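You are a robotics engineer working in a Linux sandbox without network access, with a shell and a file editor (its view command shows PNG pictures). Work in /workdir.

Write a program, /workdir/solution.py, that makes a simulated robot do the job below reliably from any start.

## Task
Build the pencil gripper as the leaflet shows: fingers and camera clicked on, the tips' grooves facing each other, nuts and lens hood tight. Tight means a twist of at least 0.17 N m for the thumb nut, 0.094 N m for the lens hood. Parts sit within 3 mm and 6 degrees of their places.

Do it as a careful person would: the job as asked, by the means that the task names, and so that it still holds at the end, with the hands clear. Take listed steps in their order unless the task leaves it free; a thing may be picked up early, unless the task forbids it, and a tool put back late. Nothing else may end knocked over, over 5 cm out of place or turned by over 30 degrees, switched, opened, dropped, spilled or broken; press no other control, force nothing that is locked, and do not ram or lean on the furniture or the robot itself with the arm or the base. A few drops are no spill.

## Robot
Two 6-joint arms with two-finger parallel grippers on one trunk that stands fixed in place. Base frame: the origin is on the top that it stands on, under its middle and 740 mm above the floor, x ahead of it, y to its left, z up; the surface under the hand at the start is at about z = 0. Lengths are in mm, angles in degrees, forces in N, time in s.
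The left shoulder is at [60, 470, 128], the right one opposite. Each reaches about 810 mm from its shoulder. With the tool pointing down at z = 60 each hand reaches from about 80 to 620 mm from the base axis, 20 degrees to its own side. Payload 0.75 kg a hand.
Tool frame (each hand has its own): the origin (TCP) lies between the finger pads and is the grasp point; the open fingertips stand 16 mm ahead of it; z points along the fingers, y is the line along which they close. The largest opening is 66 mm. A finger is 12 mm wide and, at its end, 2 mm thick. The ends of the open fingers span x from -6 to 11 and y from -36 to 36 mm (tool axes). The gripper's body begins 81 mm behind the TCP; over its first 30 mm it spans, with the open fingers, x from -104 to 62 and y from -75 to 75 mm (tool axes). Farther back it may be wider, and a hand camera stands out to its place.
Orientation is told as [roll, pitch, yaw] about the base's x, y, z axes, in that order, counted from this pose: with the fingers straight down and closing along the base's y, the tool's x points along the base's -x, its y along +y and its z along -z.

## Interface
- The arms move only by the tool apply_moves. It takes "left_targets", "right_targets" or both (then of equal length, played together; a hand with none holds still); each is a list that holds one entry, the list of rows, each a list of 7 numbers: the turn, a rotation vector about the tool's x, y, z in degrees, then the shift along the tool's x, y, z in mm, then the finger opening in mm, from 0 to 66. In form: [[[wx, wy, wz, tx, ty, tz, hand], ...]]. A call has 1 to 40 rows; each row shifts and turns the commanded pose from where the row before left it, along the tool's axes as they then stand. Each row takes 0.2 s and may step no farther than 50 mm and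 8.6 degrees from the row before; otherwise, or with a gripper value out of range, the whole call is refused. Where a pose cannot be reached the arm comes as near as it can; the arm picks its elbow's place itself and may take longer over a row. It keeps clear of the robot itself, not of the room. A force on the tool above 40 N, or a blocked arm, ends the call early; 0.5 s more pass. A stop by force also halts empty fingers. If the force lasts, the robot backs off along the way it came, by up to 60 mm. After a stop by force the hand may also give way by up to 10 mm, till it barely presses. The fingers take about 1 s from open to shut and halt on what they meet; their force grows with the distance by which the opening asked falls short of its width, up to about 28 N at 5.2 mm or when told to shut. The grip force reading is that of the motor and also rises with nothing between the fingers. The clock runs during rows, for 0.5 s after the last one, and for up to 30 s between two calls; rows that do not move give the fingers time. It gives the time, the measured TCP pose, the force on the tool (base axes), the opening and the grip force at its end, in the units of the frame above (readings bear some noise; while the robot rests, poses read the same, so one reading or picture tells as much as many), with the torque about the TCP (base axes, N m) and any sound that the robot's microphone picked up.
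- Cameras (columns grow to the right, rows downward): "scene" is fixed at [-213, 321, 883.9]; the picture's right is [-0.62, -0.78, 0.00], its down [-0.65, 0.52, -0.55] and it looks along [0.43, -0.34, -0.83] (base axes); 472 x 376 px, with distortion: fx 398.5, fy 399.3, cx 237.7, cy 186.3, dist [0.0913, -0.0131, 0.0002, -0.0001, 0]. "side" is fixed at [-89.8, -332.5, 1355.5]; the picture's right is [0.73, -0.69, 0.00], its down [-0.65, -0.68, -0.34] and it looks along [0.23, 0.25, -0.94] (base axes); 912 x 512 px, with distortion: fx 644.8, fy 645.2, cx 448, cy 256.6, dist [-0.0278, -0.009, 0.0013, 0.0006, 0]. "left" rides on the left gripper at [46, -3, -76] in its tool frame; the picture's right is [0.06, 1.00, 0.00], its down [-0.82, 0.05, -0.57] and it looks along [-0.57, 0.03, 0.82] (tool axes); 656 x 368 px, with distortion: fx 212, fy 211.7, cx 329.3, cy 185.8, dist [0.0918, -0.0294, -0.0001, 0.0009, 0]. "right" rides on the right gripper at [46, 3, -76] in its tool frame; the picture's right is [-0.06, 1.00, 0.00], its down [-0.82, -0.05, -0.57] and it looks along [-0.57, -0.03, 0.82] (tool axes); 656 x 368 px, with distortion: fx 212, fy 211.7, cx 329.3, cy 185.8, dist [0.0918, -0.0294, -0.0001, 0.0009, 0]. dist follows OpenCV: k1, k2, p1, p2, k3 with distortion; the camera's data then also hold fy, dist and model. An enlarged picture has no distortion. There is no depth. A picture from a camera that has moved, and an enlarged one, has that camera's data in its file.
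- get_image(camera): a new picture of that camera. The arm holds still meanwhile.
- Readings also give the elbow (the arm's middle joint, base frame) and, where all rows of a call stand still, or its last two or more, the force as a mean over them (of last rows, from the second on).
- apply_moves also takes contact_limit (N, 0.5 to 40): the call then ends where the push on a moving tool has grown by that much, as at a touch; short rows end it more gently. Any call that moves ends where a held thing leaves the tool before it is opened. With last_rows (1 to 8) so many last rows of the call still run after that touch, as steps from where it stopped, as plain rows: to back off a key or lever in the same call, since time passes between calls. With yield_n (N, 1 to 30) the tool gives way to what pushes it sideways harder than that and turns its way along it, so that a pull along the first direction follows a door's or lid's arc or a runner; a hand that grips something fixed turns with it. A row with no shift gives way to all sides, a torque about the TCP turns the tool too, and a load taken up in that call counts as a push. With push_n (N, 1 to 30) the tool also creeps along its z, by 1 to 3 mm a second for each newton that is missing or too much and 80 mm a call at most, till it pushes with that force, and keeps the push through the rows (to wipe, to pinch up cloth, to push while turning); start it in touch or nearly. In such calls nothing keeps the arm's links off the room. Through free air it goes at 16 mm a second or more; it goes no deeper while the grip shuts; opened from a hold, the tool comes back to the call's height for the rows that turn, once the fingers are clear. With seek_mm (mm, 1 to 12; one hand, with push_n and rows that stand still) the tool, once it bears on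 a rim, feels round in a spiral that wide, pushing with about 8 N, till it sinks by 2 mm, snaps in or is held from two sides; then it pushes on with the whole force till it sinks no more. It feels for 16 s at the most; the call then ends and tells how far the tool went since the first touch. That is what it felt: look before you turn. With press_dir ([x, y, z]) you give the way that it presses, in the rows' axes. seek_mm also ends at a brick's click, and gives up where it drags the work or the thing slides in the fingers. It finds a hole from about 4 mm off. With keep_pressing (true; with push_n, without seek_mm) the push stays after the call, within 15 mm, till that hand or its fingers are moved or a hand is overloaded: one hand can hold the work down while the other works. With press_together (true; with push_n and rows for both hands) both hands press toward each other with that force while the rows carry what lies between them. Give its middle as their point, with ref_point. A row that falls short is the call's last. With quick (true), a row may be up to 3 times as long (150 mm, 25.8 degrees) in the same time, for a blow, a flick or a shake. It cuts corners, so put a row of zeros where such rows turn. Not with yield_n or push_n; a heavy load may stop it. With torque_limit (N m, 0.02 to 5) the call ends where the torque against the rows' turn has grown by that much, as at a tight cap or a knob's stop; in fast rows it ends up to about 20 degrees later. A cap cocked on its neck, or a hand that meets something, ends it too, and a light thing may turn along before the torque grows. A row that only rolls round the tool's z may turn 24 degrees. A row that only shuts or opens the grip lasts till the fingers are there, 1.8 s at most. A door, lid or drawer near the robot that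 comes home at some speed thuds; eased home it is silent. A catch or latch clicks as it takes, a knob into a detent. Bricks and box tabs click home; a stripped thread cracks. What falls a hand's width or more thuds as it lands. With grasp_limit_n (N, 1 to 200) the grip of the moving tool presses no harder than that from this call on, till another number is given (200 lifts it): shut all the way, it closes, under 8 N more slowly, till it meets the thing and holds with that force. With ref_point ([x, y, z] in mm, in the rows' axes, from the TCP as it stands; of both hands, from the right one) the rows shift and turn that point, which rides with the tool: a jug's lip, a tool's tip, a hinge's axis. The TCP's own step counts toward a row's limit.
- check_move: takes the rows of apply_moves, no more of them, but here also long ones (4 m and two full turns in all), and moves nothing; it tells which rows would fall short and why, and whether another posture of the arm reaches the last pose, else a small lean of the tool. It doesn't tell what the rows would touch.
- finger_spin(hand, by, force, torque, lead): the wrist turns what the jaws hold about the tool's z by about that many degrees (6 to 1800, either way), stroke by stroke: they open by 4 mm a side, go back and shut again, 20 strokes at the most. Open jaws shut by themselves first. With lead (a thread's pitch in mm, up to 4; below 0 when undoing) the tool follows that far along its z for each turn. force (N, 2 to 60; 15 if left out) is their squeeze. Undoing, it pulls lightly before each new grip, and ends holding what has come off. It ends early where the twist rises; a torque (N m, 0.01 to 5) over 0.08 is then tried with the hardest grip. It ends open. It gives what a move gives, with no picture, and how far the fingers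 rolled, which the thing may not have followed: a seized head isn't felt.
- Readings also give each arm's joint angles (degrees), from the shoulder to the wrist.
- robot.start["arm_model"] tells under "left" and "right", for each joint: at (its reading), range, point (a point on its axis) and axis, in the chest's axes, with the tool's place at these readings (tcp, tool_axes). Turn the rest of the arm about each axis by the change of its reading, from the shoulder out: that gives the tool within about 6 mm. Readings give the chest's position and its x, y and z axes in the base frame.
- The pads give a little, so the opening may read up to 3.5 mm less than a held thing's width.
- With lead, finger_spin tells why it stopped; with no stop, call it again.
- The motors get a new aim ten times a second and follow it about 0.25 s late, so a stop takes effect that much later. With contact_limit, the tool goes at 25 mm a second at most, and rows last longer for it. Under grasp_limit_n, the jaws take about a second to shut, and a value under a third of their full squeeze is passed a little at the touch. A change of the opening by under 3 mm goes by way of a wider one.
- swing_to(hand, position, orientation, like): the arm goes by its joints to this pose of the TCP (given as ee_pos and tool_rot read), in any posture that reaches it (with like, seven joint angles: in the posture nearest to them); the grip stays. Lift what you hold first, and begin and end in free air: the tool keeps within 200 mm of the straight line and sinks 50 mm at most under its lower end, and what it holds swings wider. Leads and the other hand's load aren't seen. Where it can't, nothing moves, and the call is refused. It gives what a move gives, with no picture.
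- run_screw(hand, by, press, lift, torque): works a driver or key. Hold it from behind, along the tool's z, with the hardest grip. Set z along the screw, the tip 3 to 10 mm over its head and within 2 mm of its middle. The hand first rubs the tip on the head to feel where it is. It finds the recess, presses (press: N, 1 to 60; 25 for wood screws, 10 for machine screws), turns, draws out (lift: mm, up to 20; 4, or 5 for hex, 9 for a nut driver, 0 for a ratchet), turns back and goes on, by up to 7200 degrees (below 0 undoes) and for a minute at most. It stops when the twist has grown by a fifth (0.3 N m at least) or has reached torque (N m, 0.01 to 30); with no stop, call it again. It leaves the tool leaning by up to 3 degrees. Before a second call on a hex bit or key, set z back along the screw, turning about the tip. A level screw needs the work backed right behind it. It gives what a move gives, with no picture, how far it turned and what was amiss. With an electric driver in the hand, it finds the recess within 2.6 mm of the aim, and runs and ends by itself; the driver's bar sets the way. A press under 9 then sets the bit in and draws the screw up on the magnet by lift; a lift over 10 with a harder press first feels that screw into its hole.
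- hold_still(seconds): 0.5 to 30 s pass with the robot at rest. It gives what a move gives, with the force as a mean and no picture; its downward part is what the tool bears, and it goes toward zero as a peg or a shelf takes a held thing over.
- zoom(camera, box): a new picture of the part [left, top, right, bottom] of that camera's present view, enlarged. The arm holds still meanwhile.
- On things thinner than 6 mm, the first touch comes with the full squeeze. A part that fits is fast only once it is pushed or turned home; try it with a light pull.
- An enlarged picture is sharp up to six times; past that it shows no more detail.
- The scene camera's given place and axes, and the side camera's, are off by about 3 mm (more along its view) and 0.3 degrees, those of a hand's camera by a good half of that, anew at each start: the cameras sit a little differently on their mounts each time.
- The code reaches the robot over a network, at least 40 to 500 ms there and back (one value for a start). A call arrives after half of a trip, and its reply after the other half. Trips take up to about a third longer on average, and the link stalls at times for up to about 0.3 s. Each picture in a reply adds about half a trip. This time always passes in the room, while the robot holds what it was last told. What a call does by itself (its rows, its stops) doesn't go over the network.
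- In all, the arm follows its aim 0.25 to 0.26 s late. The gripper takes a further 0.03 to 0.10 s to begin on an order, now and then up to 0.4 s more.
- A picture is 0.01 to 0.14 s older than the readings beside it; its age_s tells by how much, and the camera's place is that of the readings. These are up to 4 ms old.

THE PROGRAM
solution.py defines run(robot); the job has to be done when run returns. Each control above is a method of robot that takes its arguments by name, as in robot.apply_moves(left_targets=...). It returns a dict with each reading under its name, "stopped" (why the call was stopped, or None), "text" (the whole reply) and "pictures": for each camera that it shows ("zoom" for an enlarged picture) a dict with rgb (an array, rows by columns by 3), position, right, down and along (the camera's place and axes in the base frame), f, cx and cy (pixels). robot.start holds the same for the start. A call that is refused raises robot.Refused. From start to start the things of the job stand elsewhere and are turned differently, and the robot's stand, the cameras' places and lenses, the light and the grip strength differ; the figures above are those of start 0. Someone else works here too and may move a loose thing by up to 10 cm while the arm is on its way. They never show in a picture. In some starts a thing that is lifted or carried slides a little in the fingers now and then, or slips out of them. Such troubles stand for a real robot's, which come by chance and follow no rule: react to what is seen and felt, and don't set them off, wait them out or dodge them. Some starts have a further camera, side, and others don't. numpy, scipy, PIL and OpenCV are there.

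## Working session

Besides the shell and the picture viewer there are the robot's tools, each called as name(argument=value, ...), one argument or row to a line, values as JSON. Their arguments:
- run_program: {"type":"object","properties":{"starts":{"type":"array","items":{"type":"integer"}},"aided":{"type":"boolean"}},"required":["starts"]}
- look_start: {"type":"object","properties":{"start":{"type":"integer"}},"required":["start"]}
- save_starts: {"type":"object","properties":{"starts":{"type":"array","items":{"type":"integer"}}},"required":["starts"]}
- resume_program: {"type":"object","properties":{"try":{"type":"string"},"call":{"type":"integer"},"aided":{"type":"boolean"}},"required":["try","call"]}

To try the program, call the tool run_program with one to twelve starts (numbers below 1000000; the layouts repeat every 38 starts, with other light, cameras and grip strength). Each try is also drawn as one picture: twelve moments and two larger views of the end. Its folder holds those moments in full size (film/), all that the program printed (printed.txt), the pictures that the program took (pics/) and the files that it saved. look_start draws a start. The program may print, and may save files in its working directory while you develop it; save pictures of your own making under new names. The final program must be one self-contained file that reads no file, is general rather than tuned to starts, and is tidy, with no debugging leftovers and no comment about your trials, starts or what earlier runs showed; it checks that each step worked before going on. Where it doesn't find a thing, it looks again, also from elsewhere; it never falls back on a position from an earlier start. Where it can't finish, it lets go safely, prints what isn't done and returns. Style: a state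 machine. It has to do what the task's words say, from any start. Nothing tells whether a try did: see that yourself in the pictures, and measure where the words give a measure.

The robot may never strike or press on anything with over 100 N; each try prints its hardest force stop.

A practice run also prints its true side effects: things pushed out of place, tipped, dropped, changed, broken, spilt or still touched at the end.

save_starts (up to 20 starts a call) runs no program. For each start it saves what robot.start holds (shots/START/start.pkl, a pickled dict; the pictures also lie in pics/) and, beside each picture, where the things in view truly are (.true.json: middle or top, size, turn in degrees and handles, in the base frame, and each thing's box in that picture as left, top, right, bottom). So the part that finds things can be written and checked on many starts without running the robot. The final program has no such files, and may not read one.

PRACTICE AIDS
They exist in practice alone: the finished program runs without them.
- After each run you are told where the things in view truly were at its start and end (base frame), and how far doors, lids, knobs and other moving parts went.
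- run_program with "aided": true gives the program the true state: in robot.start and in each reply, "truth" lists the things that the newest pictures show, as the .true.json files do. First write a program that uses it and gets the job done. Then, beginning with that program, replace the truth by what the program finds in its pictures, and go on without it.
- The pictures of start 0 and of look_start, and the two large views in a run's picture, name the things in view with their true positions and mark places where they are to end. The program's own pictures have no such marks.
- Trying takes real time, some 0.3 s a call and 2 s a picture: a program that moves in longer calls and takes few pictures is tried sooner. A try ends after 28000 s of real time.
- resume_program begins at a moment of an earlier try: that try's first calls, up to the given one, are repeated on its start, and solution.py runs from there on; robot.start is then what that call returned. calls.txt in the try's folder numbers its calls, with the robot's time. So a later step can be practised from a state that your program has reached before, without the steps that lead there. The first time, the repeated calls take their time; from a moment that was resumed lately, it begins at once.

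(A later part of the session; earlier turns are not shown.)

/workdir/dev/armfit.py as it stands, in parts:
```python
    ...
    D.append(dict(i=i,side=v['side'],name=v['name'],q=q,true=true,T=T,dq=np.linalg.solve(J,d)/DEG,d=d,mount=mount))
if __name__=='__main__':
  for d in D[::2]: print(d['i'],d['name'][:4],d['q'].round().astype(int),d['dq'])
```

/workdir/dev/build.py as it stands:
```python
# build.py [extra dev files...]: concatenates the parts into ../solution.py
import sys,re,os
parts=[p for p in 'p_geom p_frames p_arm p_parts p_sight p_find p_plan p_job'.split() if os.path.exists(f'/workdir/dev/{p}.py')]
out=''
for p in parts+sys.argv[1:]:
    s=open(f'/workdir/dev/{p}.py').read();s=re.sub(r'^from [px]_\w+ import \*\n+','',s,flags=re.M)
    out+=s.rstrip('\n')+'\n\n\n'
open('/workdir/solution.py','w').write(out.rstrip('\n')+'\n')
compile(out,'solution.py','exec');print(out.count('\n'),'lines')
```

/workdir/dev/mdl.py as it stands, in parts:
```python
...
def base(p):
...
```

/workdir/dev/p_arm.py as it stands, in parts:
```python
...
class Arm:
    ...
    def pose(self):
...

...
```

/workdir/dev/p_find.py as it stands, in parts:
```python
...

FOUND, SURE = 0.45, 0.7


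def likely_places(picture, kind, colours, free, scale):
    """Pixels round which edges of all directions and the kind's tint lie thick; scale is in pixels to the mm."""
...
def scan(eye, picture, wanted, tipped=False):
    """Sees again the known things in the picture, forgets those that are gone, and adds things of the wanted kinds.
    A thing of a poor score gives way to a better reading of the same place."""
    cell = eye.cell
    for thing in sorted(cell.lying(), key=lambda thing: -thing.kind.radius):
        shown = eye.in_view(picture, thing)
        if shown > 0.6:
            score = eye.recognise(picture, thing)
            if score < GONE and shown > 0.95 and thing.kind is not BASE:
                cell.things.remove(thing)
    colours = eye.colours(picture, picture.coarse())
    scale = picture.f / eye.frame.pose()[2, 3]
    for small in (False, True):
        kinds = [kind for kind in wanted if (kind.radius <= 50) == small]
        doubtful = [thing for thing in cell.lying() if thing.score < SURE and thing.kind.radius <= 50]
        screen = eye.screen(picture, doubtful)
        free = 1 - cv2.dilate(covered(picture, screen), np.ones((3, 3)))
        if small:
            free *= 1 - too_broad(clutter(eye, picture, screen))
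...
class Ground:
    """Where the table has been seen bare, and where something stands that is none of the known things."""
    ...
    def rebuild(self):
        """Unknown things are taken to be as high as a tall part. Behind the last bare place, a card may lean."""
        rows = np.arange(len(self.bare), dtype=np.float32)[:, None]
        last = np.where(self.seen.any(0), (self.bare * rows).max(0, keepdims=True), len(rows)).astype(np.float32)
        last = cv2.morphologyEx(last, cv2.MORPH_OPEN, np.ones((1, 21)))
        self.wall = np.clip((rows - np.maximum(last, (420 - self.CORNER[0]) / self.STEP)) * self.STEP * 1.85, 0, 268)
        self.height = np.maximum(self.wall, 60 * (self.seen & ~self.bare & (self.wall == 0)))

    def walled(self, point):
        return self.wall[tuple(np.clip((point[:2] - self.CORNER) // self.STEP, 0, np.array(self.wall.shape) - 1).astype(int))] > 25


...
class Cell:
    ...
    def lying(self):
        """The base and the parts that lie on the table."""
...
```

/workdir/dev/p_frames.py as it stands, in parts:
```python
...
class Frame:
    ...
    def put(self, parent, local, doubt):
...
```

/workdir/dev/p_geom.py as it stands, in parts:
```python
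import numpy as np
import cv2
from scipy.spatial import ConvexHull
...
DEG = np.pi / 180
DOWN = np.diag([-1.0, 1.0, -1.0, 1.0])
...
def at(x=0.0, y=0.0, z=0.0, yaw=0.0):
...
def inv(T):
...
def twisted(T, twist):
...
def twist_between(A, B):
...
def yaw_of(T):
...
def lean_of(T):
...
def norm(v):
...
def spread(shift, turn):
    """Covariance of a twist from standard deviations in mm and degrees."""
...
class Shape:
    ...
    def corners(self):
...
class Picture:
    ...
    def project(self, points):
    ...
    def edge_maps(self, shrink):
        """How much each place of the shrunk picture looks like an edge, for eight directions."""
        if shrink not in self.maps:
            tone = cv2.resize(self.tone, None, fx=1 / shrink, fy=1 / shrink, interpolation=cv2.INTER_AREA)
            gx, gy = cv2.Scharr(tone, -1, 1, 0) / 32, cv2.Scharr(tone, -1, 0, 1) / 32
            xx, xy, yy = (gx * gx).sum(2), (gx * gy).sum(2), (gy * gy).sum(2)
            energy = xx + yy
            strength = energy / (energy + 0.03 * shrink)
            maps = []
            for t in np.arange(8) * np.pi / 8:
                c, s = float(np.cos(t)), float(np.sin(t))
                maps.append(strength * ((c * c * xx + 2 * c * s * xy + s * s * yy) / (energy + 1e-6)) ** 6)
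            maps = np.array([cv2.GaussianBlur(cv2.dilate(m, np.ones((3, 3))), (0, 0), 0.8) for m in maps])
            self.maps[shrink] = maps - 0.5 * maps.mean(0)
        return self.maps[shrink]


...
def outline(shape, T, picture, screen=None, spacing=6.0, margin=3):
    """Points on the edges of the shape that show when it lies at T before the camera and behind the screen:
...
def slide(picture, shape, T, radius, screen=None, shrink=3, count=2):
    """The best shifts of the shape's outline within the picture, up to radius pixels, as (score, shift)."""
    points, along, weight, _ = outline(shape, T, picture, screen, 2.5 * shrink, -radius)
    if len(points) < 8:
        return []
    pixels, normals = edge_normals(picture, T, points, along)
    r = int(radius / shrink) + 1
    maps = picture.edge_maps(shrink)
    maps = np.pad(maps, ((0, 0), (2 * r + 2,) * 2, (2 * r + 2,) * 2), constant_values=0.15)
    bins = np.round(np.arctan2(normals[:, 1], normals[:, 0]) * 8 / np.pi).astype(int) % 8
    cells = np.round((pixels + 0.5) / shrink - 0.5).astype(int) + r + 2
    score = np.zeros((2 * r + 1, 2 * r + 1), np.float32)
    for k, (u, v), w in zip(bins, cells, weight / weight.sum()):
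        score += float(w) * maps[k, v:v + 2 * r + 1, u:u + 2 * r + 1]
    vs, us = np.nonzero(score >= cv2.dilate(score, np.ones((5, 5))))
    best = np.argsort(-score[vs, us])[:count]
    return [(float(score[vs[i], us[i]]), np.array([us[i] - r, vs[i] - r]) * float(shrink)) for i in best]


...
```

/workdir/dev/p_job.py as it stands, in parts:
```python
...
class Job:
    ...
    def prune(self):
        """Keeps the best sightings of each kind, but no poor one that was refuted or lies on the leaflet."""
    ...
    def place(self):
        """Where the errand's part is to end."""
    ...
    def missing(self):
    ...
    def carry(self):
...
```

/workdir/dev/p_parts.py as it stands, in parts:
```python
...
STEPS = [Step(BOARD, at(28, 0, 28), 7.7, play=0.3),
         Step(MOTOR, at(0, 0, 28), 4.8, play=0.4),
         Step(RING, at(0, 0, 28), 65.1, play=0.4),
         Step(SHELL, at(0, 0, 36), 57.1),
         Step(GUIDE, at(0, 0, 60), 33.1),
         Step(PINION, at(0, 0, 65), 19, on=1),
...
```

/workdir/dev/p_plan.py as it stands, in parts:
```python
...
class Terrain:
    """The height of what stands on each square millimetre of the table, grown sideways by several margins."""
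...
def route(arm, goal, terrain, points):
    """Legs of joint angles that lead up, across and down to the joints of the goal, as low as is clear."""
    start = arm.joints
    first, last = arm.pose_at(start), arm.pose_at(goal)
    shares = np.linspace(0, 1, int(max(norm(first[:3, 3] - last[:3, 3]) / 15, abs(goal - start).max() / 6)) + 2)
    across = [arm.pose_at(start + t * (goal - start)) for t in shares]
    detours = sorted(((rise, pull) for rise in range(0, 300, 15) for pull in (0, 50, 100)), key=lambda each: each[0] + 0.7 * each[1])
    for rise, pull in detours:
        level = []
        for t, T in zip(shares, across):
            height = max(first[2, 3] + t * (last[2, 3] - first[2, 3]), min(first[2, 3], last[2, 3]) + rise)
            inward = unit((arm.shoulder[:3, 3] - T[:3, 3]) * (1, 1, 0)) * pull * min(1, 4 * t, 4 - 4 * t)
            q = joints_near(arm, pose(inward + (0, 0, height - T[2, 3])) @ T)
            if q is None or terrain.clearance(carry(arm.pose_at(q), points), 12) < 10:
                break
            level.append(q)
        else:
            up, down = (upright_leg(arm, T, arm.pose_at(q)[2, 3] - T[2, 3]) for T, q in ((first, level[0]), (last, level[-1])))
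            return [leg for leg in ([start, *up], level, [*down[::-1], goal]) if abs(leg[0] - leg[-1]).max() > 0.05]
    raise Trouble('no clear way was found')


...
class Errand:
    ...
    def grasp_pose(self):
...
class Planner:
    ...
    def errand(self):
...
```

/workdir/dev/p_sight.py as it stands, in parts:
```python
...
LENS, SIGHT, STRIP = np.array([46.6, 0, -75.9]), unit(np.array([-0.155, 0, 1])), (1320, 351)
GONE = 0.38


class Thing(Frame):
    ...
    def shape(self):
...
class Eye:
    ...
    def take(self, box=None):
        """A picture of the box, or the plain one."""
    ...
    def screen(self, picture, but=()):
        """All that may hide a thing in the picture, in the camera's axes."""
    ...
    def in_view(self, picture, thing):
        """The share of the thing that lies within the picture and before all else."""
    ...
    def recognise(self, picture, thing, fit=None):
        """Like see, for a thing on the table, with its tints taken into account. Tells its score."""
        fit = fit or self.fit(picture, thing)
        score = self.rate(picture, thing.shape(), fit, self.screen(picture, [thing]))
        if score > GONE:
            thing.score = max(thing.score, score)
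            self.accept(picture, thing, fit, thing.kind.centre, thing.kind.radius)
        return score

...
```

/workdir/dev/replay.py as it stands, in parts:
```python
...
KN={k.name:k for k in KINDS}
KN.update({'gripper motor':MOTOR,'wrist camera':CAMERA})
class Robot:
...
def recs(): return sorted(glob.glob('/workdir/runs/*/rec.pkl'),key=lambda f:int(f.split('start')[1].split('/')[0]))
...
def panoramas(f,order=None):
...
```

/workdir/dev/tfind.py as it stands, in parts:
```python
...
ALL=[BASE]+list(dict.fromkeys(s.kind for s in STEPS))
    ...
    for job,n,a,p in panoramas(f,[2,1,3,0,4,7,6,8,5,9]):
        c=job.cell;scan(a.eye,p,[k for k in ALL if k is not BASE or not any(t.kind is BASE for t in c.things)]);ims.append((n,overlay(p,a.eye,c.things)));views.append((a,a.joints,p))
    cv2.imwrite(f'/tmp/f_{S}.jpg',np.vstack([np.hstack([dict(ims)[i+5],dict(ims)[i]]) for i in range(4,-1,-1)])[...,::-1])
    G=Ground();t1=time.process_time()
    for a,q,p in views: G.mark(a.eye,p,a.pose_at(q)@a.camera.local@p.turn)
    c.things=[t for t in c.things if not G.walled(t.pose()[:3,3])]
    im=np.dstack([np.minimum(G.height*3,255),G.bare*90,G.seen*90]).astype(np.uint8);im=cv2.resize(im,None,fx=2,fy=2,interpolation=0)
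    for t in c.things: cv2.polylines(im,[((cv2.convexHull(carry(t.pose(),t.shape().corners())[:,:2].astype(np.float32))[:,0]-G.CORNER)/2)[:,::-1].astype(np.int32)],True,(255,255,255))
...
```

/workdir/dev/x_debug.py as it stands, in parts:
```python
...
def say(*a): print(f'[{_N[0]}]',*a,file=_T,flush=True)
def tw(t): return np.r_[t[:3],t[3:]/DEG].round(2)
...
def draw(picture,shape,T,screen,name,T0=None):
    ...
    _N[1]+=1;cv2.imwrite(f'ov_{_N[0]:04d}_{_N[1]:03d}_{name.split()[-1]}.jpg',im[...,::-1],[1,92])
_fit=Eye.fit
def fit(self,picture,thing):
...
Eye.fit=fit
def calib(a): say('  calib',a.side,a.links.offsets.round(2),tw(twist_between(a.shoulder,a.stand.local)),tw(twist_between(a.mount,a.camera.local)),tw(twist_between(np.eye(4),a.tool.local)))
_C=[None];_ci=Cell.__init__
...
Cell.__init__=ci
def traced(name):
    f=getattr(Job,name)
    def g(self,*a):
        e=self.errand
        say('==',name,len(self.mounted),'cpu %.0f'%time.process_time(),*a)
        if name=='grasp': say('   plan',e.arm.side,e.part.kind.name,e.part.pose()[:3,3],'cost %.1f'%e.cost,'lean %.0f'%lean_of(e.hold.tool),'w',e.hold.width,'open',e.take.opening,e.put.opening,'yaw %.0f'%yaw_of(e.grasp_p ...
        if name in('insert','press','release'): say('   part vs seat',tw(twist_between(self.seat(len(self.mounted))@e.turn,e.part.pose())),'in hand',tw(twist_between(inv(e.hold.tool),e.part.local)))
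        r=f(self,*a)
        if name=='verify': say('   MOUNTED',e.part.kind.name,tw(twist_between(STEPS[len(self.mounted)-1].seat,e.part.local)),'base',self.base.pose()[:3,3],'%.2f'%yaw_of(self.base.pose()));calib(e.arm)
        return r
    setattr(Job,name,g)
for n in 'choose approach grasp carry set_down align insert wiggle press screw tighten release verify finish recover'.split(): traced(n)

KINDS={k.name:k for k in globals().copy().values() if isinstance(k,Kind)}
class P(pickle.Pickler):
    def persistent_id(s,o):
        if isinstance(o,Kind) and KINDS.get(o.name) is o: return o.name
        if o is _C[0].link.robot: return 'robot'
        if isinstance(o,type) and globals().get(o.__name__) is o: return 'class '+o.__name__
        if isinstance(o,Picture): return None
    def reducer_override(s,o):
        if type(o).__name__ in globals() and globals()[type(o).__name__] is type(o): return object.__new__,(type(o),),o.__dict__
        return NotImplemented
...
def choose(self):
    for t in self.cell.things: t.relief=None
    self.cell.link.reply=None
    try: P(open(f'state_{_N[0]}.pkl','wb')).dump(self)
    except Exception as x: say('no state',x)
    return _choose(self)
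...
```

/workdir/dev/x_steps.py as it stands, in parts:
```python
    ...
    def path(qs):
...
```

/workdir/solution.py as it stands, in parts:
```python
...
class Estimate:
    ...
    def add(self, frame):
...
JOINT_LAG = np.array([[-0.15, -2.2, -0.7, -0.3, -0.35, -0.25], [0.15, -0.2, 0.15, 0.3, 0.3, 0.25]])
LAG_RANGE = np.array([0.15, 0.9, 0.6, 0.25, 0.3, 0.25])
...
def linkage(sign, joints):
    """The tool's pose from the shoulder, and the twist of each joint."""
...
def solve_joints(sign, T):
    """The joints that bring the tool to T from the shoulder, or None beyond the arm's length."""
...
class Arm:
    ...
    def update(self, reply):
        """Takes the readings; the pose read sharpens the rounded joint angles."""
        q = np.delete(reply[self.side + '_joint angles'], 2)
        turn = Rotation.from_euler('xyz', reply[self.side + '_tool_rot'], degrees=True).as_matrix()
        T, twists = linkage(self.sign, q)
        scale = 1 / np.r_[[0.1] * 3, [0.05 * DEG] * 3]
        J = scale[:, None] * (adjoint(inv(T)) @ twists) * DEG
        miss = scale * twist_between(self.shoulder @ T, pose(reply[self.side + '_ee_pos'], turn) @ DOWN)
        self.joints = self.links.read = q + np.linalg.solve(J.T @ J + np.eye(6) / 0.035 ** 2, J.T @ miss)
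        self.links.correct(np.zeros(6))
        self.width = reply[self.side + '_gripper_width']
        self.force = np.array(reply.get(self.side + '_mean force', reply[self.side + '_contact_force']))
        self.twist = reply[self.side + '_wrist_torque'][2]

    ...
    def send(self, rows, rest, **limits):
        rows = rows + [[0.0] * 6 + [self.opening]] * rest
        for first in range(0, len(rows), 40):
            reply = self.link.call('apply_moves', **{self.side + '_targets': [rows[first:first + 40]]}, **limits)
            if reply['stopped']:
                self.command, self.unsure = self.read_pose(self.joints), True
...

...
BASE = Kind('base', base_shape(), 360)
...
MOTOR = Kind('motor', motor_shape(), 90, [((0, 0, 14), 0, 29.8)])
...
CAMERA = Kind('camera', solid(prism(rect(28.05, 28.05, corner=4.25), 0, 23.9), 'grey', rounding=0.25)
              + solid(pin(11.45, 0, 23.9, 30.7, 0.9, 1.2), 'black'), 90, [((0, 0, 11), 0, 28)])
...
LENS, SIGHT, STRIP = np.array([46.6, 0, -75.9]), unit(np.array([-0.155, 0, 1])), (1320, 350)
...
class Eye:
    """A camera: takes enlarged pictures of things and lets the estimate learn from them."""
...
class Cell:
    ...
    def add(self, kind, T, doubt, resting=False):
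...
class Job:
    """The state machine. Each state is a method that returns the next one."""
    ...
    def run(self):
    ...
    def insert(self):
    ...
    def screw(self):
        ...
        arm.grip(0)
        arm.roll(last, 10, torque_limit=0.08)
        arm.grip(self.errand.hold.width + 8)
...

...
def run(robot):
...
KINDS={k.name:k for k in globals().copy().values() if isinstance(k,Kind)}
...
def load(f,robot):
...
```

```bash
cd /workdir/dev; python - <<'E'
s=open('x_debug.py').read()
a=s.index('_fit=Eye.fit');b=s.index('def calib(a)')
s=s[:a]+'''_refit=Eye.refit
def refit(self,picture,thing,*a):
    T0=thing.pose();c0=self.cell.estimate.cov[thing.slot,thing.slot].copy();f=_refit(self,picture,thing,*a)
    if abs(c0-self.cell.estimate.cov[thing.slot,thing.slot]).max()>0: say('  LOOSE fit',thing.kind.name,tw(twist_between(T0,self.frame.pose()@picture.turn@f.T)))
    return f
Eye.refit=refit
def logged(name):
    fn=getattr(Eye,name)
    def g(self,picture,thing,*a,fit=None):
        t=time.process_time();T0=inv(self.frame.pose()@picture.turn)@thing.pose();a=list(a)
        if a and isinstance(a[-1],Fit): fit=a.pop()
        f=fit or self.fit(picture,thing);sc=self.screen(picture,[thing]);r=fn(self,picture,thing,*a,fit=f)
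        if picture.size[0]!=STRIP[0]:
            say('  fit',self.name,thing.kind.name,'q %.2f n %d f %.0f'%(f.quality,f.count,picture.f),'moved',tw(twist_between(T0,f.T)),'score %.2f'%r+str(np.array(self.parts)) if name=='recognise' else '')
            draw(picture,thing.shape(),f.T,sc,thing.kind.name,T0)
        return r
    setattr(Eye,name,g)
logged('see');logged('recognise')
_scan=scan
def scan(eye,p,*a,**k):
    _scan(eye,p,*a,**k);im=(255*(p.rgb/255.)**.7).astype(np.uint8)
    for t in eye.cell.lying():
        X=inv(eye.frame.pose()@p.turn)@t.pose()
        for u,v in p.project(carry(X,outline(t.shape(),X,p,None,2)[0])).round().astype(int):
            if 0<=v<im.shape[0] and 0<=u<im.shape[1]: im[v,u]=(0,255,255)
    _N[1]+=1;cv2.imwrite(f'ov_{_N[0]:04d}_{_N[1]:03d}_pan.jpg',im[...,::-1],[1,92])
def groundmap(c):
    G=c.ground;im=np.dstack([np.minimum(G.height*3,255),G.bare*90,G.seen*90]).astype(np.uint8);im=cv2.resize(im,None,fx=2,fy=2,interpolation=0)
    for t in c.things: cv2.polylines(im,[((cv2.convexHull(carry(t.pose(),t.shape().corners())[:,:2].astype(np.float32))[:,0]-G.CORNER)/2)[:,::-1].astype(np.int32)],True,(255,255,255))
    cv2.imwrite(f'ground_{_N[0]:04d}.png',im[::-1,::-1][70:480,140:-140,::-1])
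'''+s[b:]
a=s.index('def traced(name)');b=s.index('class P(')
s=s[:a]+'''def traced(name):
    f=getattr(Job,name)
    def g(self,*a):
        e=self.errand
        say('==',name,len(self.mounted),'cpu %.0f'%time.process_time(),*a)
        if name in('approach','grasp') or name=='carry' and e.take.opening is None: say('   plan',e.arm.side,e.part.kind.name,e.part.pose()[:3,3].round(),'tilt %.0f'%lean_of(e.part.pose()),'cost %.1f'%e.cost,'lean %.0f'%lean_of(e.hold.tool),'w',e.hold.width,'open',e.take.opening,e.put.opening,'yaw %.0f'%yaw_of(e.grasp_pose()@DOWN),'RELAY %s'%e.spot[:3,3].round() if e.spot is not None else '')
        if name in('insert','press','release','screw'): say('   part vs seat',tw(twist_between(self.place(),e.part.pose())),'in hand',tw(twist_between(inv(e.hold.tool),e.part.local)) if e.part.held else '')
        r=f(self,*a)
        if name=='verify' and e.part in self.mounted: say('   MOUNTED',e.part.kind.name,tw(twist_between(STEPS[len(self.mounted)-1].seat,e.part.local)),'base',self.base.pose()[:3,3],'%.2f'%yaw_of(self.base.pose()));calib(e.arm)
        if name in('survey','search','calibrate'): say('   things',[(t.kind.name.split()[-1],*map(int,t.pose()[:2,3]),round(float(t.score),2)) for t in self.cell.lying()]);groundmap(self.cell)
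        return r
    setattr(Job,name,g)
for n in 'survey search calibrate choose approach grasp carry rethink set_down align insert wiggle press screw run_down tighten release verify finish recover back_off report'.split(): traced(n)

KN={k.name:k for k in globals().copy().values() if isinstance(k,Kind)}
'''+s[b:].replace('KINDS','KN').replace("    self.cell.link.reply=None\n","")
open('x_debug.py','w').write(s)
E
python build.py x_debug && mkdir -p /tmp/fake && timeout 500 python fake.py | tail; tail -5 /tmp/fake/trace.txt | cut -c1-200
```

```text
2141 lines
[0] == survey 0 cpu 1Traceback (most recent call last):
  File "/workdir/dev/fake.py", line 30, in <module>
    os.chdir('/tmp/fake');runpy.run_path('/workdir/solution.py')['run'](Fake());print('ran')
                          ~~~~~~~~~~~~~~~~~~~~~~~~~~~~~~~~~~~~~~~~~~~~~^^^^^^^^
  File "/workdir/solution.py", line 2036, in run
    Job(robot).run()
    ~~~~~~~~~~~~~~^^
  File "/workdir/solution.py", line 1624, in run
    state = state()
  File "/workdir/solution.py", line 2104, in g
    r=f(self,*a)
  File "/workdir/solution.py", line 1737, in survey
    arm.eye.see_fingers()
    ~~~~~~~~~~~~~~~~~~~^^
  File "/workdir/solution.py", line 1140, in see_fingers
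    arm, picture = self.arm, self.take([200, 95, 456, 239])
                             ~~~~~~~~~^^^^^^^^^^^^^^^^^^^^^
  File "/workdir/solution.py", line 1009, in take
    data = self.cell.link.call('zoom', camera=self.name, box=[float(side) for side in box])['pictures']['zoom']
           ~~~~~~~~~~~~~~~~~~~^^^^^^^^^^^^^^^^^^^^^^^^^^^^^^^^^^^^^^^^^^^^^^^^^^^^^^^^^^^^^
  File "/workdir/solution.py", line 2047, in call
    r=_call(self,name,**k);_N[0]+=1
  File "/workdir/solution.py", line 715, in call
    self.clicks += 'snap' in reply['text'] or 'click' in reply['text']
                             ~~~~~^^^^^^^^
KeyError: 'text'
```

```bash
cd /workdir/dev; cat > tjob.py <<'E'
# blind kinematic dry run of the whole job on a saved start: truth + guessed extras, no vision
import sys,pickle,os,json,time,io,contextlib
os.makedirs('/tmp/fake',exist_ok=True);os.chdir('/tmp/fake');sys.path.insert(0,'/workdir/dev')
ns={};exec(compile(open('/workdir/solution.py').read(),'solution.py','exec'),ns);globals().update(ns)
KN={k.name:k for k in KINDS};KN.update({'gripper motor':MOTOR,'wrist camera':CAMERA})
class Fake:
    class Refused(Exception): pass
    def __init__(s,S):
        s.start=pickle.load(open(f'/workdir/shots/{S}/start.pkl','rb'));s.r={k:v for k,v in s.start.items() if k!='pictures'};s.r['stopped']=None;s.r['text']='';s.n=0;s.t=0
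        s.T={a:at(60,-470*g,128.2)@linkage(g,np.delete(s.r[a+'_joint angles'],2))[0] for a,g in(('left',-1),('right',1))}
    def out(s):
        for a,g in(('left',-1),('right',1)):
            q=solve_joints(g,inv(at(60,-470*g,128.2))@s.T[a]);q=q-JOINT_LAG.mean(0)*0;T=at(60,-470*g,128.2)@linkage(g,q)[0]
            s.r[a+'_joint angles']=np.insert(q,2,0);s.r[a+'_ee_pos']=T[:3,3];s.r[a+'_tool_rot']=Rotation.from_matrix((T@DOWN)[:3,:3]).as_euler('xyz',degrees=True);s.r[a+'_mean force']=[0,0,0]
            s.r[a+'_wrist_torque']=[0,0,.4 if 'torque_limit' not in s.k else .05]
        s.r['text']='heard: snap';s.n+=1
        return dict(s.r)
    def apply_moves(s,**k):
        s.k=k
        for a in s.T:
            for row in k.get(a+'_targets',[[]])[0]:
                assert norm(np.array(row[:2]))<8.6 and norm(np.array(row[3:6]))<50;s.t+=.2
                s.T[a]=twisted(s.T[a],np.r_[row[3:6],np.array(row[:3])*DEG]);s.r[a+'_gripper_width']=row[6] or s.job.errand.hold.width-1
        s.r['stopped']='torque' if 'torque_limit' in k and getattr(s.job,'turned',0)>600 else None
        return s.out()
    def swing_to(s,**k): s.k=k;return s.out()
    def check_move(s,**k): return {'text':''}
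    def zoom(s,camera,box): return {'text':'','pictures':{'zoom':s.start['pictures'][camera]}}
    def get_image(s,camera): return {'text':'','pictures':{camera:s.start['pictures'][camera]}}
JOINT_LAG[:]=0;LAG_RANGE[:]=0
Eye.see=lambda *a,**k:True;Eye.refit=lambda *a:None;Eye.aim=lambda *a:None;ns['confirm']=lambda *a:True
def main(S,edit=None):
    R=Fake(S);j=R.job=Job(R);c=j.cell;L=pickle.load(open(f'/workdir/dev/layouts/{S}.pkl','rb'))
    for name,T in L['things']:
        t=c.add(KN[name],T,spread(.1,.1),True);t.score=.9
    c.ground.seen,c.ground.bare=L['seen'],L['bare'];c.ground.rebuild();j.survey=j.choose
    if edit: edit(j)
    log=[];g=j.grasp
    def grasp():
        e=j.errand;log.append(f"{e.arm.side[0]}:{e.part.kind.name.split()[-1]}({e.cost:.0f},{lean_of(e.hold.tool):.0f})"+('' if e.spot is None else f'>{e.spot[:2,3].round()}{np.degrees(np.arccos(np.clip(e.spot[2,2],-1,1))):.0f}'));return g()
    j.grasp=grasp;t=time.process_time();b=io.StringIO()
    with contextlib.redirect_stdout(b): j.run()
    print(S,'%.0fs cpu %d calls'%(time.process_time()-t,R.n),' '.join(log),'|',b.getvalue().replace('\n','; '),flush=True)
if __name__=='__main__':
    for S in sys.argv[1:]: main(int(S))
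E
mkdir -p layouts; python - <<'E'
s=open('/workdir/dev/tfind.py').read()
s=s.replace("    G=Ground();t1=time.process_time()\n","    G=c.ground;job.prune()\n").replace("    c.things=[t for t in c.things if not G.walled(t.pose()[:3,3])]\n","    job.prune();pickle.dump(dict(things=[(t.kind.name,t.pose()) for t in c.lying()],seen=G.seen,bare=G.bare),open(f'/workdir/dev/layouts/{S}.pkl','wb'))\n")
s=s.replace("[k for k in ALL if k is not BASE or not any(t.kind is BASE for t in c.things)]","job.missing()")
open('/workdir/dev/tfind.py','w').write(s)
s=open('/workdir/dev/p_geom.py').read()
old=s[s.index("    maps = picture.edge_maps(shrink)\n"):s.index("    score = np.zeros((2 * r + 1")]
s=s.replace(old,'''    bins = np.round(np.arctan2(normals[:, 1], normals[:, 0]) * 8 / np.pi).astype(int) % 8
    cells = np.round((pixels + 0.5) / shrink - 0.5).astype(int) + 1
    columns, rows = (np.arange(low - r, high + r + 1) for low, high in zip(cells.min(0), cells.max(0)))
    maps, cells = picture.edge_maps(shrink).take(rows, 1, mode='clip').take(columns, 2, mode='clip'), cells - cells.min(0)
''').replace("self.maps[shrink] = maps - 0.5 * maps.mean(0)","self.maps[shrink] = np.pad(maps - 0.5 * maps.mean(0), ((0, 0), (1, 1), (1, 1)), constant_values=0.15)")
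open('/workdir/dev/p_geom.py','w').write(s)
E
export OMP_NUM_THREADS=1 OPENBLAS_NUM_THREADS=1; (python tfind.py 1 2 3 4 5 > /tmp/a.txt 2>&1 &  python tfind.py 6 7 8 9 10 > /tmp/b.txt 2>&1; wait); cat /tmp/a.txt /tmp/b.txt; python build.py; timeout 250 python tjob.py 1
```

```text
1 32s worst 0.51 err 6.0 base 0.80 [323. 102.] -89.5; finger 0.76; camera 0.85; hood 0.95
2 44s worst 0.66 err 4.9 base 0.86 [317.   1.] -90.2; finger 0.75; camera 0.79; hood 0.92
3 36s worst 0.64 err 8.0 MISSED driver board [490.0, 48.0, 18.0]; base 0.83 [318. -51.] -89.9; finger 0.75; camera 0.83; hood 0.86
4 28s worst 0.64 err 6.5 base 0.75 [269.  46.] -90.6; finger 0.81; camera 0.76; hood 0.91
5 37s worst 0.48 err 9.0 base 0.76 [317. 105.] -89.4; finger 0.75; camera 0.78; hood 0.89
6 27s worst 0.69 err 8.9 base 0.83 [274. -48.] -90.6; finger 0.79; camera 0.92; hood 0.85
7 39s worst 0.66 err 4.0 base 0.85 [322.   1.] -89.8; finger 0.70; camera 0.79; hood 0.94
8 34s worst 0.72 err 4.5 base 0.88 [321.   0.] -90.5; finger 0.78; camera 0.83; hood 0.93
9 29s worst 0.55 err 12.6 base 0.82 [330.   2.] -89.9; finger 0.73; MISSED camera; hood 0.92
10 39s worst 0.67 err 9.2 base 0.88 [316. -53.] -90.7; finger 0.78; camera 0.85; hood 0.95
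2038 lines
1 47s cpu 512 calls l:board(0,0) l:motor(2,16) l:ring(1,8) l:shell(0,0) l:guide(1,8) l:pinion(1,0) r:jaw(3,0)>[165.   0.]0 l:jaw(0,0) r:jaw(4,0)>[165.   0.]0 l:jaw(0,0) l:cover(0,0) l:bearing(3,24) l:nut(1,0) r:nut(3,0)>[165.   0.]0 l:nut(0,0) r:finger(4,0)>[165.  -0.]0 l:finger(1,0) r:finger(4,0)>[165.  -0.]0 l:finger(1,0) l:tip(1,0) r:tip(7,32)>[190.  25.]0 l:tip(0,0) l:post(1,8) | no clear way was found; no clear way was found; no clear way was found; no clear way was found; no clear way was found; no clear way was found; no clear way was found; no clear way was found; no clear way was found; no clear way was found; no clear way was found; not mounted: camera, lens hood; 
```

```bash
cd /workdir/dev; cat > /tmp/d.py <<'E'
import sys;sys.path.insert(0,'/workdir/dev')
from replay import *
S=sys.argv[1]
for job,n,a,p in panoramas([f for f in recs() if f'start{S}/' in f][0],[2,1,3,0,4,7,6,8,5,9]):
    old=list(job.cell.things);w=job.missing();scan(a.eye,p,w)
    print(n,'+',[(t.kind.name,t.pose()[:2,3].round().tolist(),round(float(t.score),2)) for t in job.cell.things if t not in old],'-',[(t.kind.name,round(float(t.score),2)) for t in old if t not in job.cell.things])
E
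export OMP_NUM_THREADS=1 OPENBLAS_NUM_THREADS=1; (python /tmp/d.py 3 >/tmp/a.txt & python /tmp/d.py 9 > /tmp/b.txt; wait); cat /tmp/a.txt /tmp/b.txt | cut -c1-420
```

```text
2 + [('motor shell', [339.0, 106.0], 0.9), ('base', [311.0, -47.0], 0.83), ('slotted cover', [374.0, 261.0], 0.71), ('camera post', [272.0, 55.0], 0.86)] - []
1 + [('driver board', [490.0, 51.0], 0.91), ('toothed jaw', [451.0, -16.0], 0.56)] - []
3 + [('light ring', [191.0, 41.0], 0.91), ('jaw guide', [164.0, 213.0], 0.83)] - []
0 + [] - []
4 + [] - []
7 + [('camera', [244.0, -371.0], 0.83), ('grooved tip', [290.0, -325.0], 0.79), ('grooved tip', [336.0, -164.0], 0.83), ('thumb nut', [238.0, -268.0], 0.57), ('thumb nut', [381.0, -216.0], 0.46)] - []
6 + [('toothed jaw', [393.0, -450.0], 0.87), ('pinion', [378.0, -217.0], 0.77), ('lens hood', [394.0, -170.0], 0.86), ('motor', [444.0, -209.0], 0.7)] - [('driver board', 0.91), ('thumb nut', 0.46)]
8 + [('gripper finger', [190.0, -62.0], 0.75), ('ball bearing', [136.0, -361.0], 0.64)] - []
5 + [('thumb nut', [534.0, -309.0], 0.8)] - []
9 + [('gripper finger', [112.0, -51.0], 0.77)] - []
2 + [('base', [299.0, 1.0], 0.77), ('light ring', [263.0, 168.0], 0.86), ('grooved tip', [345.0, -111.0], 0.57)] - []
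1 + [('slotted cover', [403.0, 317.0], 0.73), ('pinion', [413.0, 141.0], 0.87), ('camera', [453.0, -46.0], 0.78), ('thumb nut', [397.0, 30.0], 0.85), ('toothed jaw', [525.0, -24.0], 0.58)] - []
3 + [('motor shell', [173.0, 35.0], 0.95), ('jaw guide', [170.0, 307.0], 0.86), ('motor', [216.0, -74.0], 0.83)] - []
0 + [('driver board', [517.0, 125.0], 0.88), ('toothed jaw', [580.0, 187.0], 0.47)] - []
4 + [] - []
7 + [('thumb nut', [296.0, -340.0], 0.78), ('gripper finger', [368.0, -177.0], 0.61)] - []
6 + [('toothed jaw', [448.0, -264.0], 0.82), ('gripper finger', [375.0, -178.0], 0.71), ('grooved tip', [435.0, -373.0], 0.7), ('grooved tip', [522.0, -227.0], 0.47)] - [('camera', 0.78), ('gripper finger', 0.61)]
8 + [('lens hood', [120.0, -256.0], 0.92), ('gripper finger', [229.0, -292.0], 0.73), ('ball bearing', [211.0, -195.0], 0.55)] - []
5 + [('camera post', [522.0, -227.0], 0.75)] - [('grooved tip', 0.62)]
9 + [] - []
```

```bash
cd /workdir/dev; python - <<'E'
s=open('p_find.py').read()
s=s.replace('''        shown = eye.in_view(picture, thing)
        if shown > 0.6:
            score = eye.recognise(picture, thing)
            if score < GONE and shown > 0.95 and thing.kind is not BASE:
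                cell.things.remove(thing)
''','''        if eye.in_view(picture, thing) > 0.6:
            eye.recognise(picture, thing)
''').replace("Sees again the known things in the picture, forgets those that are gone, and adds things","Sees again the known things in the picture and adds things")
s=s.replace('''        self.height = np.maximum(self.wall, 60 * (self.seen & ~self.bare & (self.wall == 0)))
''','''        self.height = np.maximum(self.wall, 60 * (self.seen & ~self.bare & (self.wall == 0)))
        self.height = np.maximum(self.height, cv2.dilate(self.wall * (self.wall > 65), np.ones((5, 5))))
''').replace("self.wall = np.clip((rows - np.maximum(last, (420 - self.CORNER[0]) / self.STEP)) * self.STEP * 1.85, 0, 268)","self.wall = np.clip((rows - np.maximum(last, (440 - self.CORNER[0]) / self.STEP)) * self.STEP * 1.85, 0, 268)")
open('p_find.py','w').write(s)
s=open('p_sight.py').read()
s=s.replace("\nGONE = 0.38","\nFOUND, SURE = 0.45, 0.7").replace("if score > GONE:","if score > FOUND:")
open('p_sight.py','w').write(s)
s=open('p_find.py').read().replace("FOUND, SURE = 0.45, 0.7\n\n\n","");open('p_find.py','w').write(s)
s=open('p_plan.py').read()
s=s.replace('''    detours = sorted(((rise, pull) for rise in range(0, 300, 15) for pull in (0, 50, 100)), key=lambda each: each[0] + 0.7 * each[1])
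    for rise, pull in detours:''','''    detours = sorted(((rise, pull) for rise in range(0, 300, 15) for pull in (0, 50, 100)), key=lambda each: each[0] + 0.7 * each[1])
    for margin, (rise, pull) in itertools.product(Terrain.MARGINS[::-1], detours):''').replace("points), 12) < 10:","points), margin) < 10:")
open('p_plan.py','w').write(s)
s=open('p_geom.py').read().replace("import numpy as np\n","import itertools\n\nimport numpy as np\n",1);open('p_geom.py','w').write(s)
E
export OMP_NUM_THREADS=1 OPENBLAS_NUM_THREADS=1; (python tfind.py 1 2 3 4 5 > /tmp/a.txt 2>&1 &  python tfind.py 6 7 8 9 10 > /tmp/b.txt 2>&1; wait); cat /tmp/a.txt /tmp/b.txt; python build.py; (timeout 330 python tjob.py 1 2 3 4 5 > /tmp/a.txt 2>&1 & timeout 330 python tjob.py 6 7 8 9 10 > /tmp/b.txt 2>&1; wait); cat /tmp/a.txt /tmp/b.txt | cut -c1-700
```

```text
1 33s worst 0.51 err 6.0 base 0.80 [323. 102.] -89.5; finger 0.76; camera 0.85; hood 0.95
2 44s worst 0.66 err 4.9 base 0.86 [317.   1.] -90.2; finger 0.75; camera 0.79; hood 0.92
3 35s worst 0.67 err 11.7 base 0.83 [316. -48.] -90.0; finger 0.74; camera 0.83; hood 0.88
4 33s worst 0.64 err 6.5 base 0.75 [269.  46.] -90.6; finger 0.81; camera 0.76; hood 0.91
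5 40s worst 0.48 err 9.0 base 0.76 [317. 105.] -89.4; finger 0.75; camera 0.78; hood 0.89
6 27s worst 0.69 err 8.9 base 0.83 [274. -48.] -90.6; finger 0.79; camera 0.92; hood 0.85
7 40s worst 0.66 err 4.0 base 0.85 [322.   1.] -89.8; finger 0.70; camera 0.79; hood 0.94
8 34s worst 0.72 err 4.5 base 0.88 [321.   0.] -90.5; finger 0.78; camera 0.83; hood 0.93
9 32s worst 0.55 err 12.6 base 0.82 [330.   2.] -89.9; finger 0.73; camera 0.78; hood 0.92
10 44s worst 0.67 err 9.2 base 0.88 [316. -53.] -90.7; finger 0.78; camera 0.85; hood 0.95
2035 lines
1 42s cpu 576 calls l:board(0,0) l:motor(2,16) l:ring(1,8) l:shell(0,0) l:guide(1,8) l:pinion(1,0) r:jaw(3,0)>[165.   0.]0 l:jaw(0,0) r:jaw(4,0)>[165.   0.]0 l:jaw(0,0) l:cover(0,0) l:bearing(3,24) l:nut(1,0) r:nut(3,0)>[165.   0.]0 l:nut(0,0) r:finger(4,0)>[165.  -0.]0 l:finger(1,0) r:finger(4,0)>[165.  -0.]0 l:finger(1,0) l:tip(1,0) r:tip(7,32)>[190.  25.]0 l:tip(0,0) l:post(1,8) l:camera(0,0) l:hood(1,0) | the gripper is built; 
2 24s cpu 633 calls l:board(1,8) r:motor(2,16) l:ring(1,0) r:shell(1,0) l:guide(2,16) l:pinion(2,8) r:jaw(1,8) r:jaw(0,0) l:cover(1,0) l:bearing(0,0) r:nut(3,0)>[165.   0.]0 l:nut(0,0) r:nut(0,0) r:finger(2,0) r:finger(1,8) r:tip(2,16) r:tip(1,8) r:post(3,8) r:camera(2,0) r:hood(3,0) | the gripper is built; 
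3 29s cpu 626 calls l:board(3,24) r:motor(0,0) r:ring(1,0) l:shell(2,16) l:guide(2,16) r:pinion(1,0) r:jaw(0,0) r:jaw(3,16) l:cover(2,16) r:bearing(2,24) r:nut(1,0) r:nut(0,0) r:finger(1,0) r:finger(1,0) r:tip(0,0) r:tip(1,8) r:post(2,8) r:camera(2,8) r:hood(0,0) | the gripper is built; 
4 26s cpu 550 calls l:board(0,0) r:motor(1,8) l:ring(2,16) r:shell(1,8) l:guide(0,0) r:pinion(2,8) r:jaw(2,16) r:jaw(1,0) l:cover(0,0) l:bearing(0,0) l:nut(0,0) l:nut(0,0) l:finger(1,0) r:finger(2,16) l:tip(1,0) r:tip(1,8) r:post(4,0)>[165.   0.]0 l:post(1,8) r:camera(2,0) r:hood(3,0)>[165.   0.]0 l:hood(0,0) | the gripper is built; 
5 33s cpu 581 calls l:board(0,0) l:motor(2,16) l:ring(1,0) l:shell(0,0) l:guide(2,16) r:pinion(4,24) r:jaw(3,0)>[165.   0.]0 l:jaw(0,0) r:jaw(2,24) l:cover(0,0) l:bearing(0,0) r:nut(3,0)>[165.   0.]0 l:nut(0,0) r:nut(3,0)>[165.   0.]0 l:nut(0,0) l:finger(1,0) r:finger(4,0)>[165.  -0.]0 l:finger(1,0) l:tip(2,8) l:tip(3,0) l:post(4,24) r:camera(3,0)>[165.   0.]0 l:camera(0,0) r:hood(3,0)>[165.   0.]0 l:hood(0,0) | the gripper is built; 
6 20s cpu 616 calls l:board(2,16) r:motor(0,0) l:ring(1,8) l:shell(1,8) l:guide(2,16) r:pinion(2,8) r:jaw(0,0) r:jaw(0,0) l:cover(1,8) r:bearing(0,0) r:nut(0,0) r:nut(0,0) r:finger(1,0) r:finger(2,8) r:tip(0,0) r:tip(4,24) r:post(1,8) r:camera(0,0) r:hood(0,0) | the gripper is built; 
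7 22s cpu 474 calls l:board(1,8) r:motor(0,0) l:ring(1,0) l:shell(1,0) l:guide(1,0) r:pinion(1,0) r:jaw(1,8) r:jaw(2,24) l:cover(1,0) l:bearing(1,0) l:nut(0,0) r:nut(0,0) r:finger(2,0) r:finger(1,0) r:tip(2,16) r:tip(1,0) r:post(3,8) r:camera(2,0) l:hood(3,0) | the gripper is built; 
8 23s cpu 489 calls l:board(1,8) r:motor(2,16) l:ring(1,8) r:shell(1,8) l:guide(2,16) r:pinion(1,0) r:jaw(1,8) r:jaw(0,0) l:cover(1,0) r:bearing(1,0) l:nut(2,0) r:nut(0,0) r:finger(2,8) r:finger(1,0) r:tip(2,16) r:tip(1,8) l:post(3,8) r:camera(2,0) r:hood(2,0) | the gripper is built; 
9 23s cpu 536 calls l:board(1,8) r:motor(0,0) l:ring(1,8) l:shell(1,8) l:guide(1,8) l:pinion(1,0) r:jaw(2,8) r:jaw(4,32) l:cover(1,8) r:bearing(1,8) l:nut(1,0) r:nut(0,0) r:finger(3,16) r:finger(1,0) r:tip(2,16) r:tip(2,24) r:post(3,0) r:camera(4,8) r:hood(2,0) | the gripper is built; 
10 28s cpu 471 calls l:board(2,16) r:motor(1,8) l:ring(2,16) r:shell(2,16) l:guide(2,16) r:pinion(1,0) r:jaw(0,0) r:jaw(0,0) l:cover(2,16) l:bearing(3,16) r:nut(1,0) r:nut(0,0) r:finger(1,0) r:finger(2,24) r:tip(0,0) r:tip(0,0) r:post(1,8) r:camera(0,0) r:hood(0,0) | the gripper is built; 
```

```bash
cd /workdir/dev; python build.py x_debug
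```

```text
2138 lines
```

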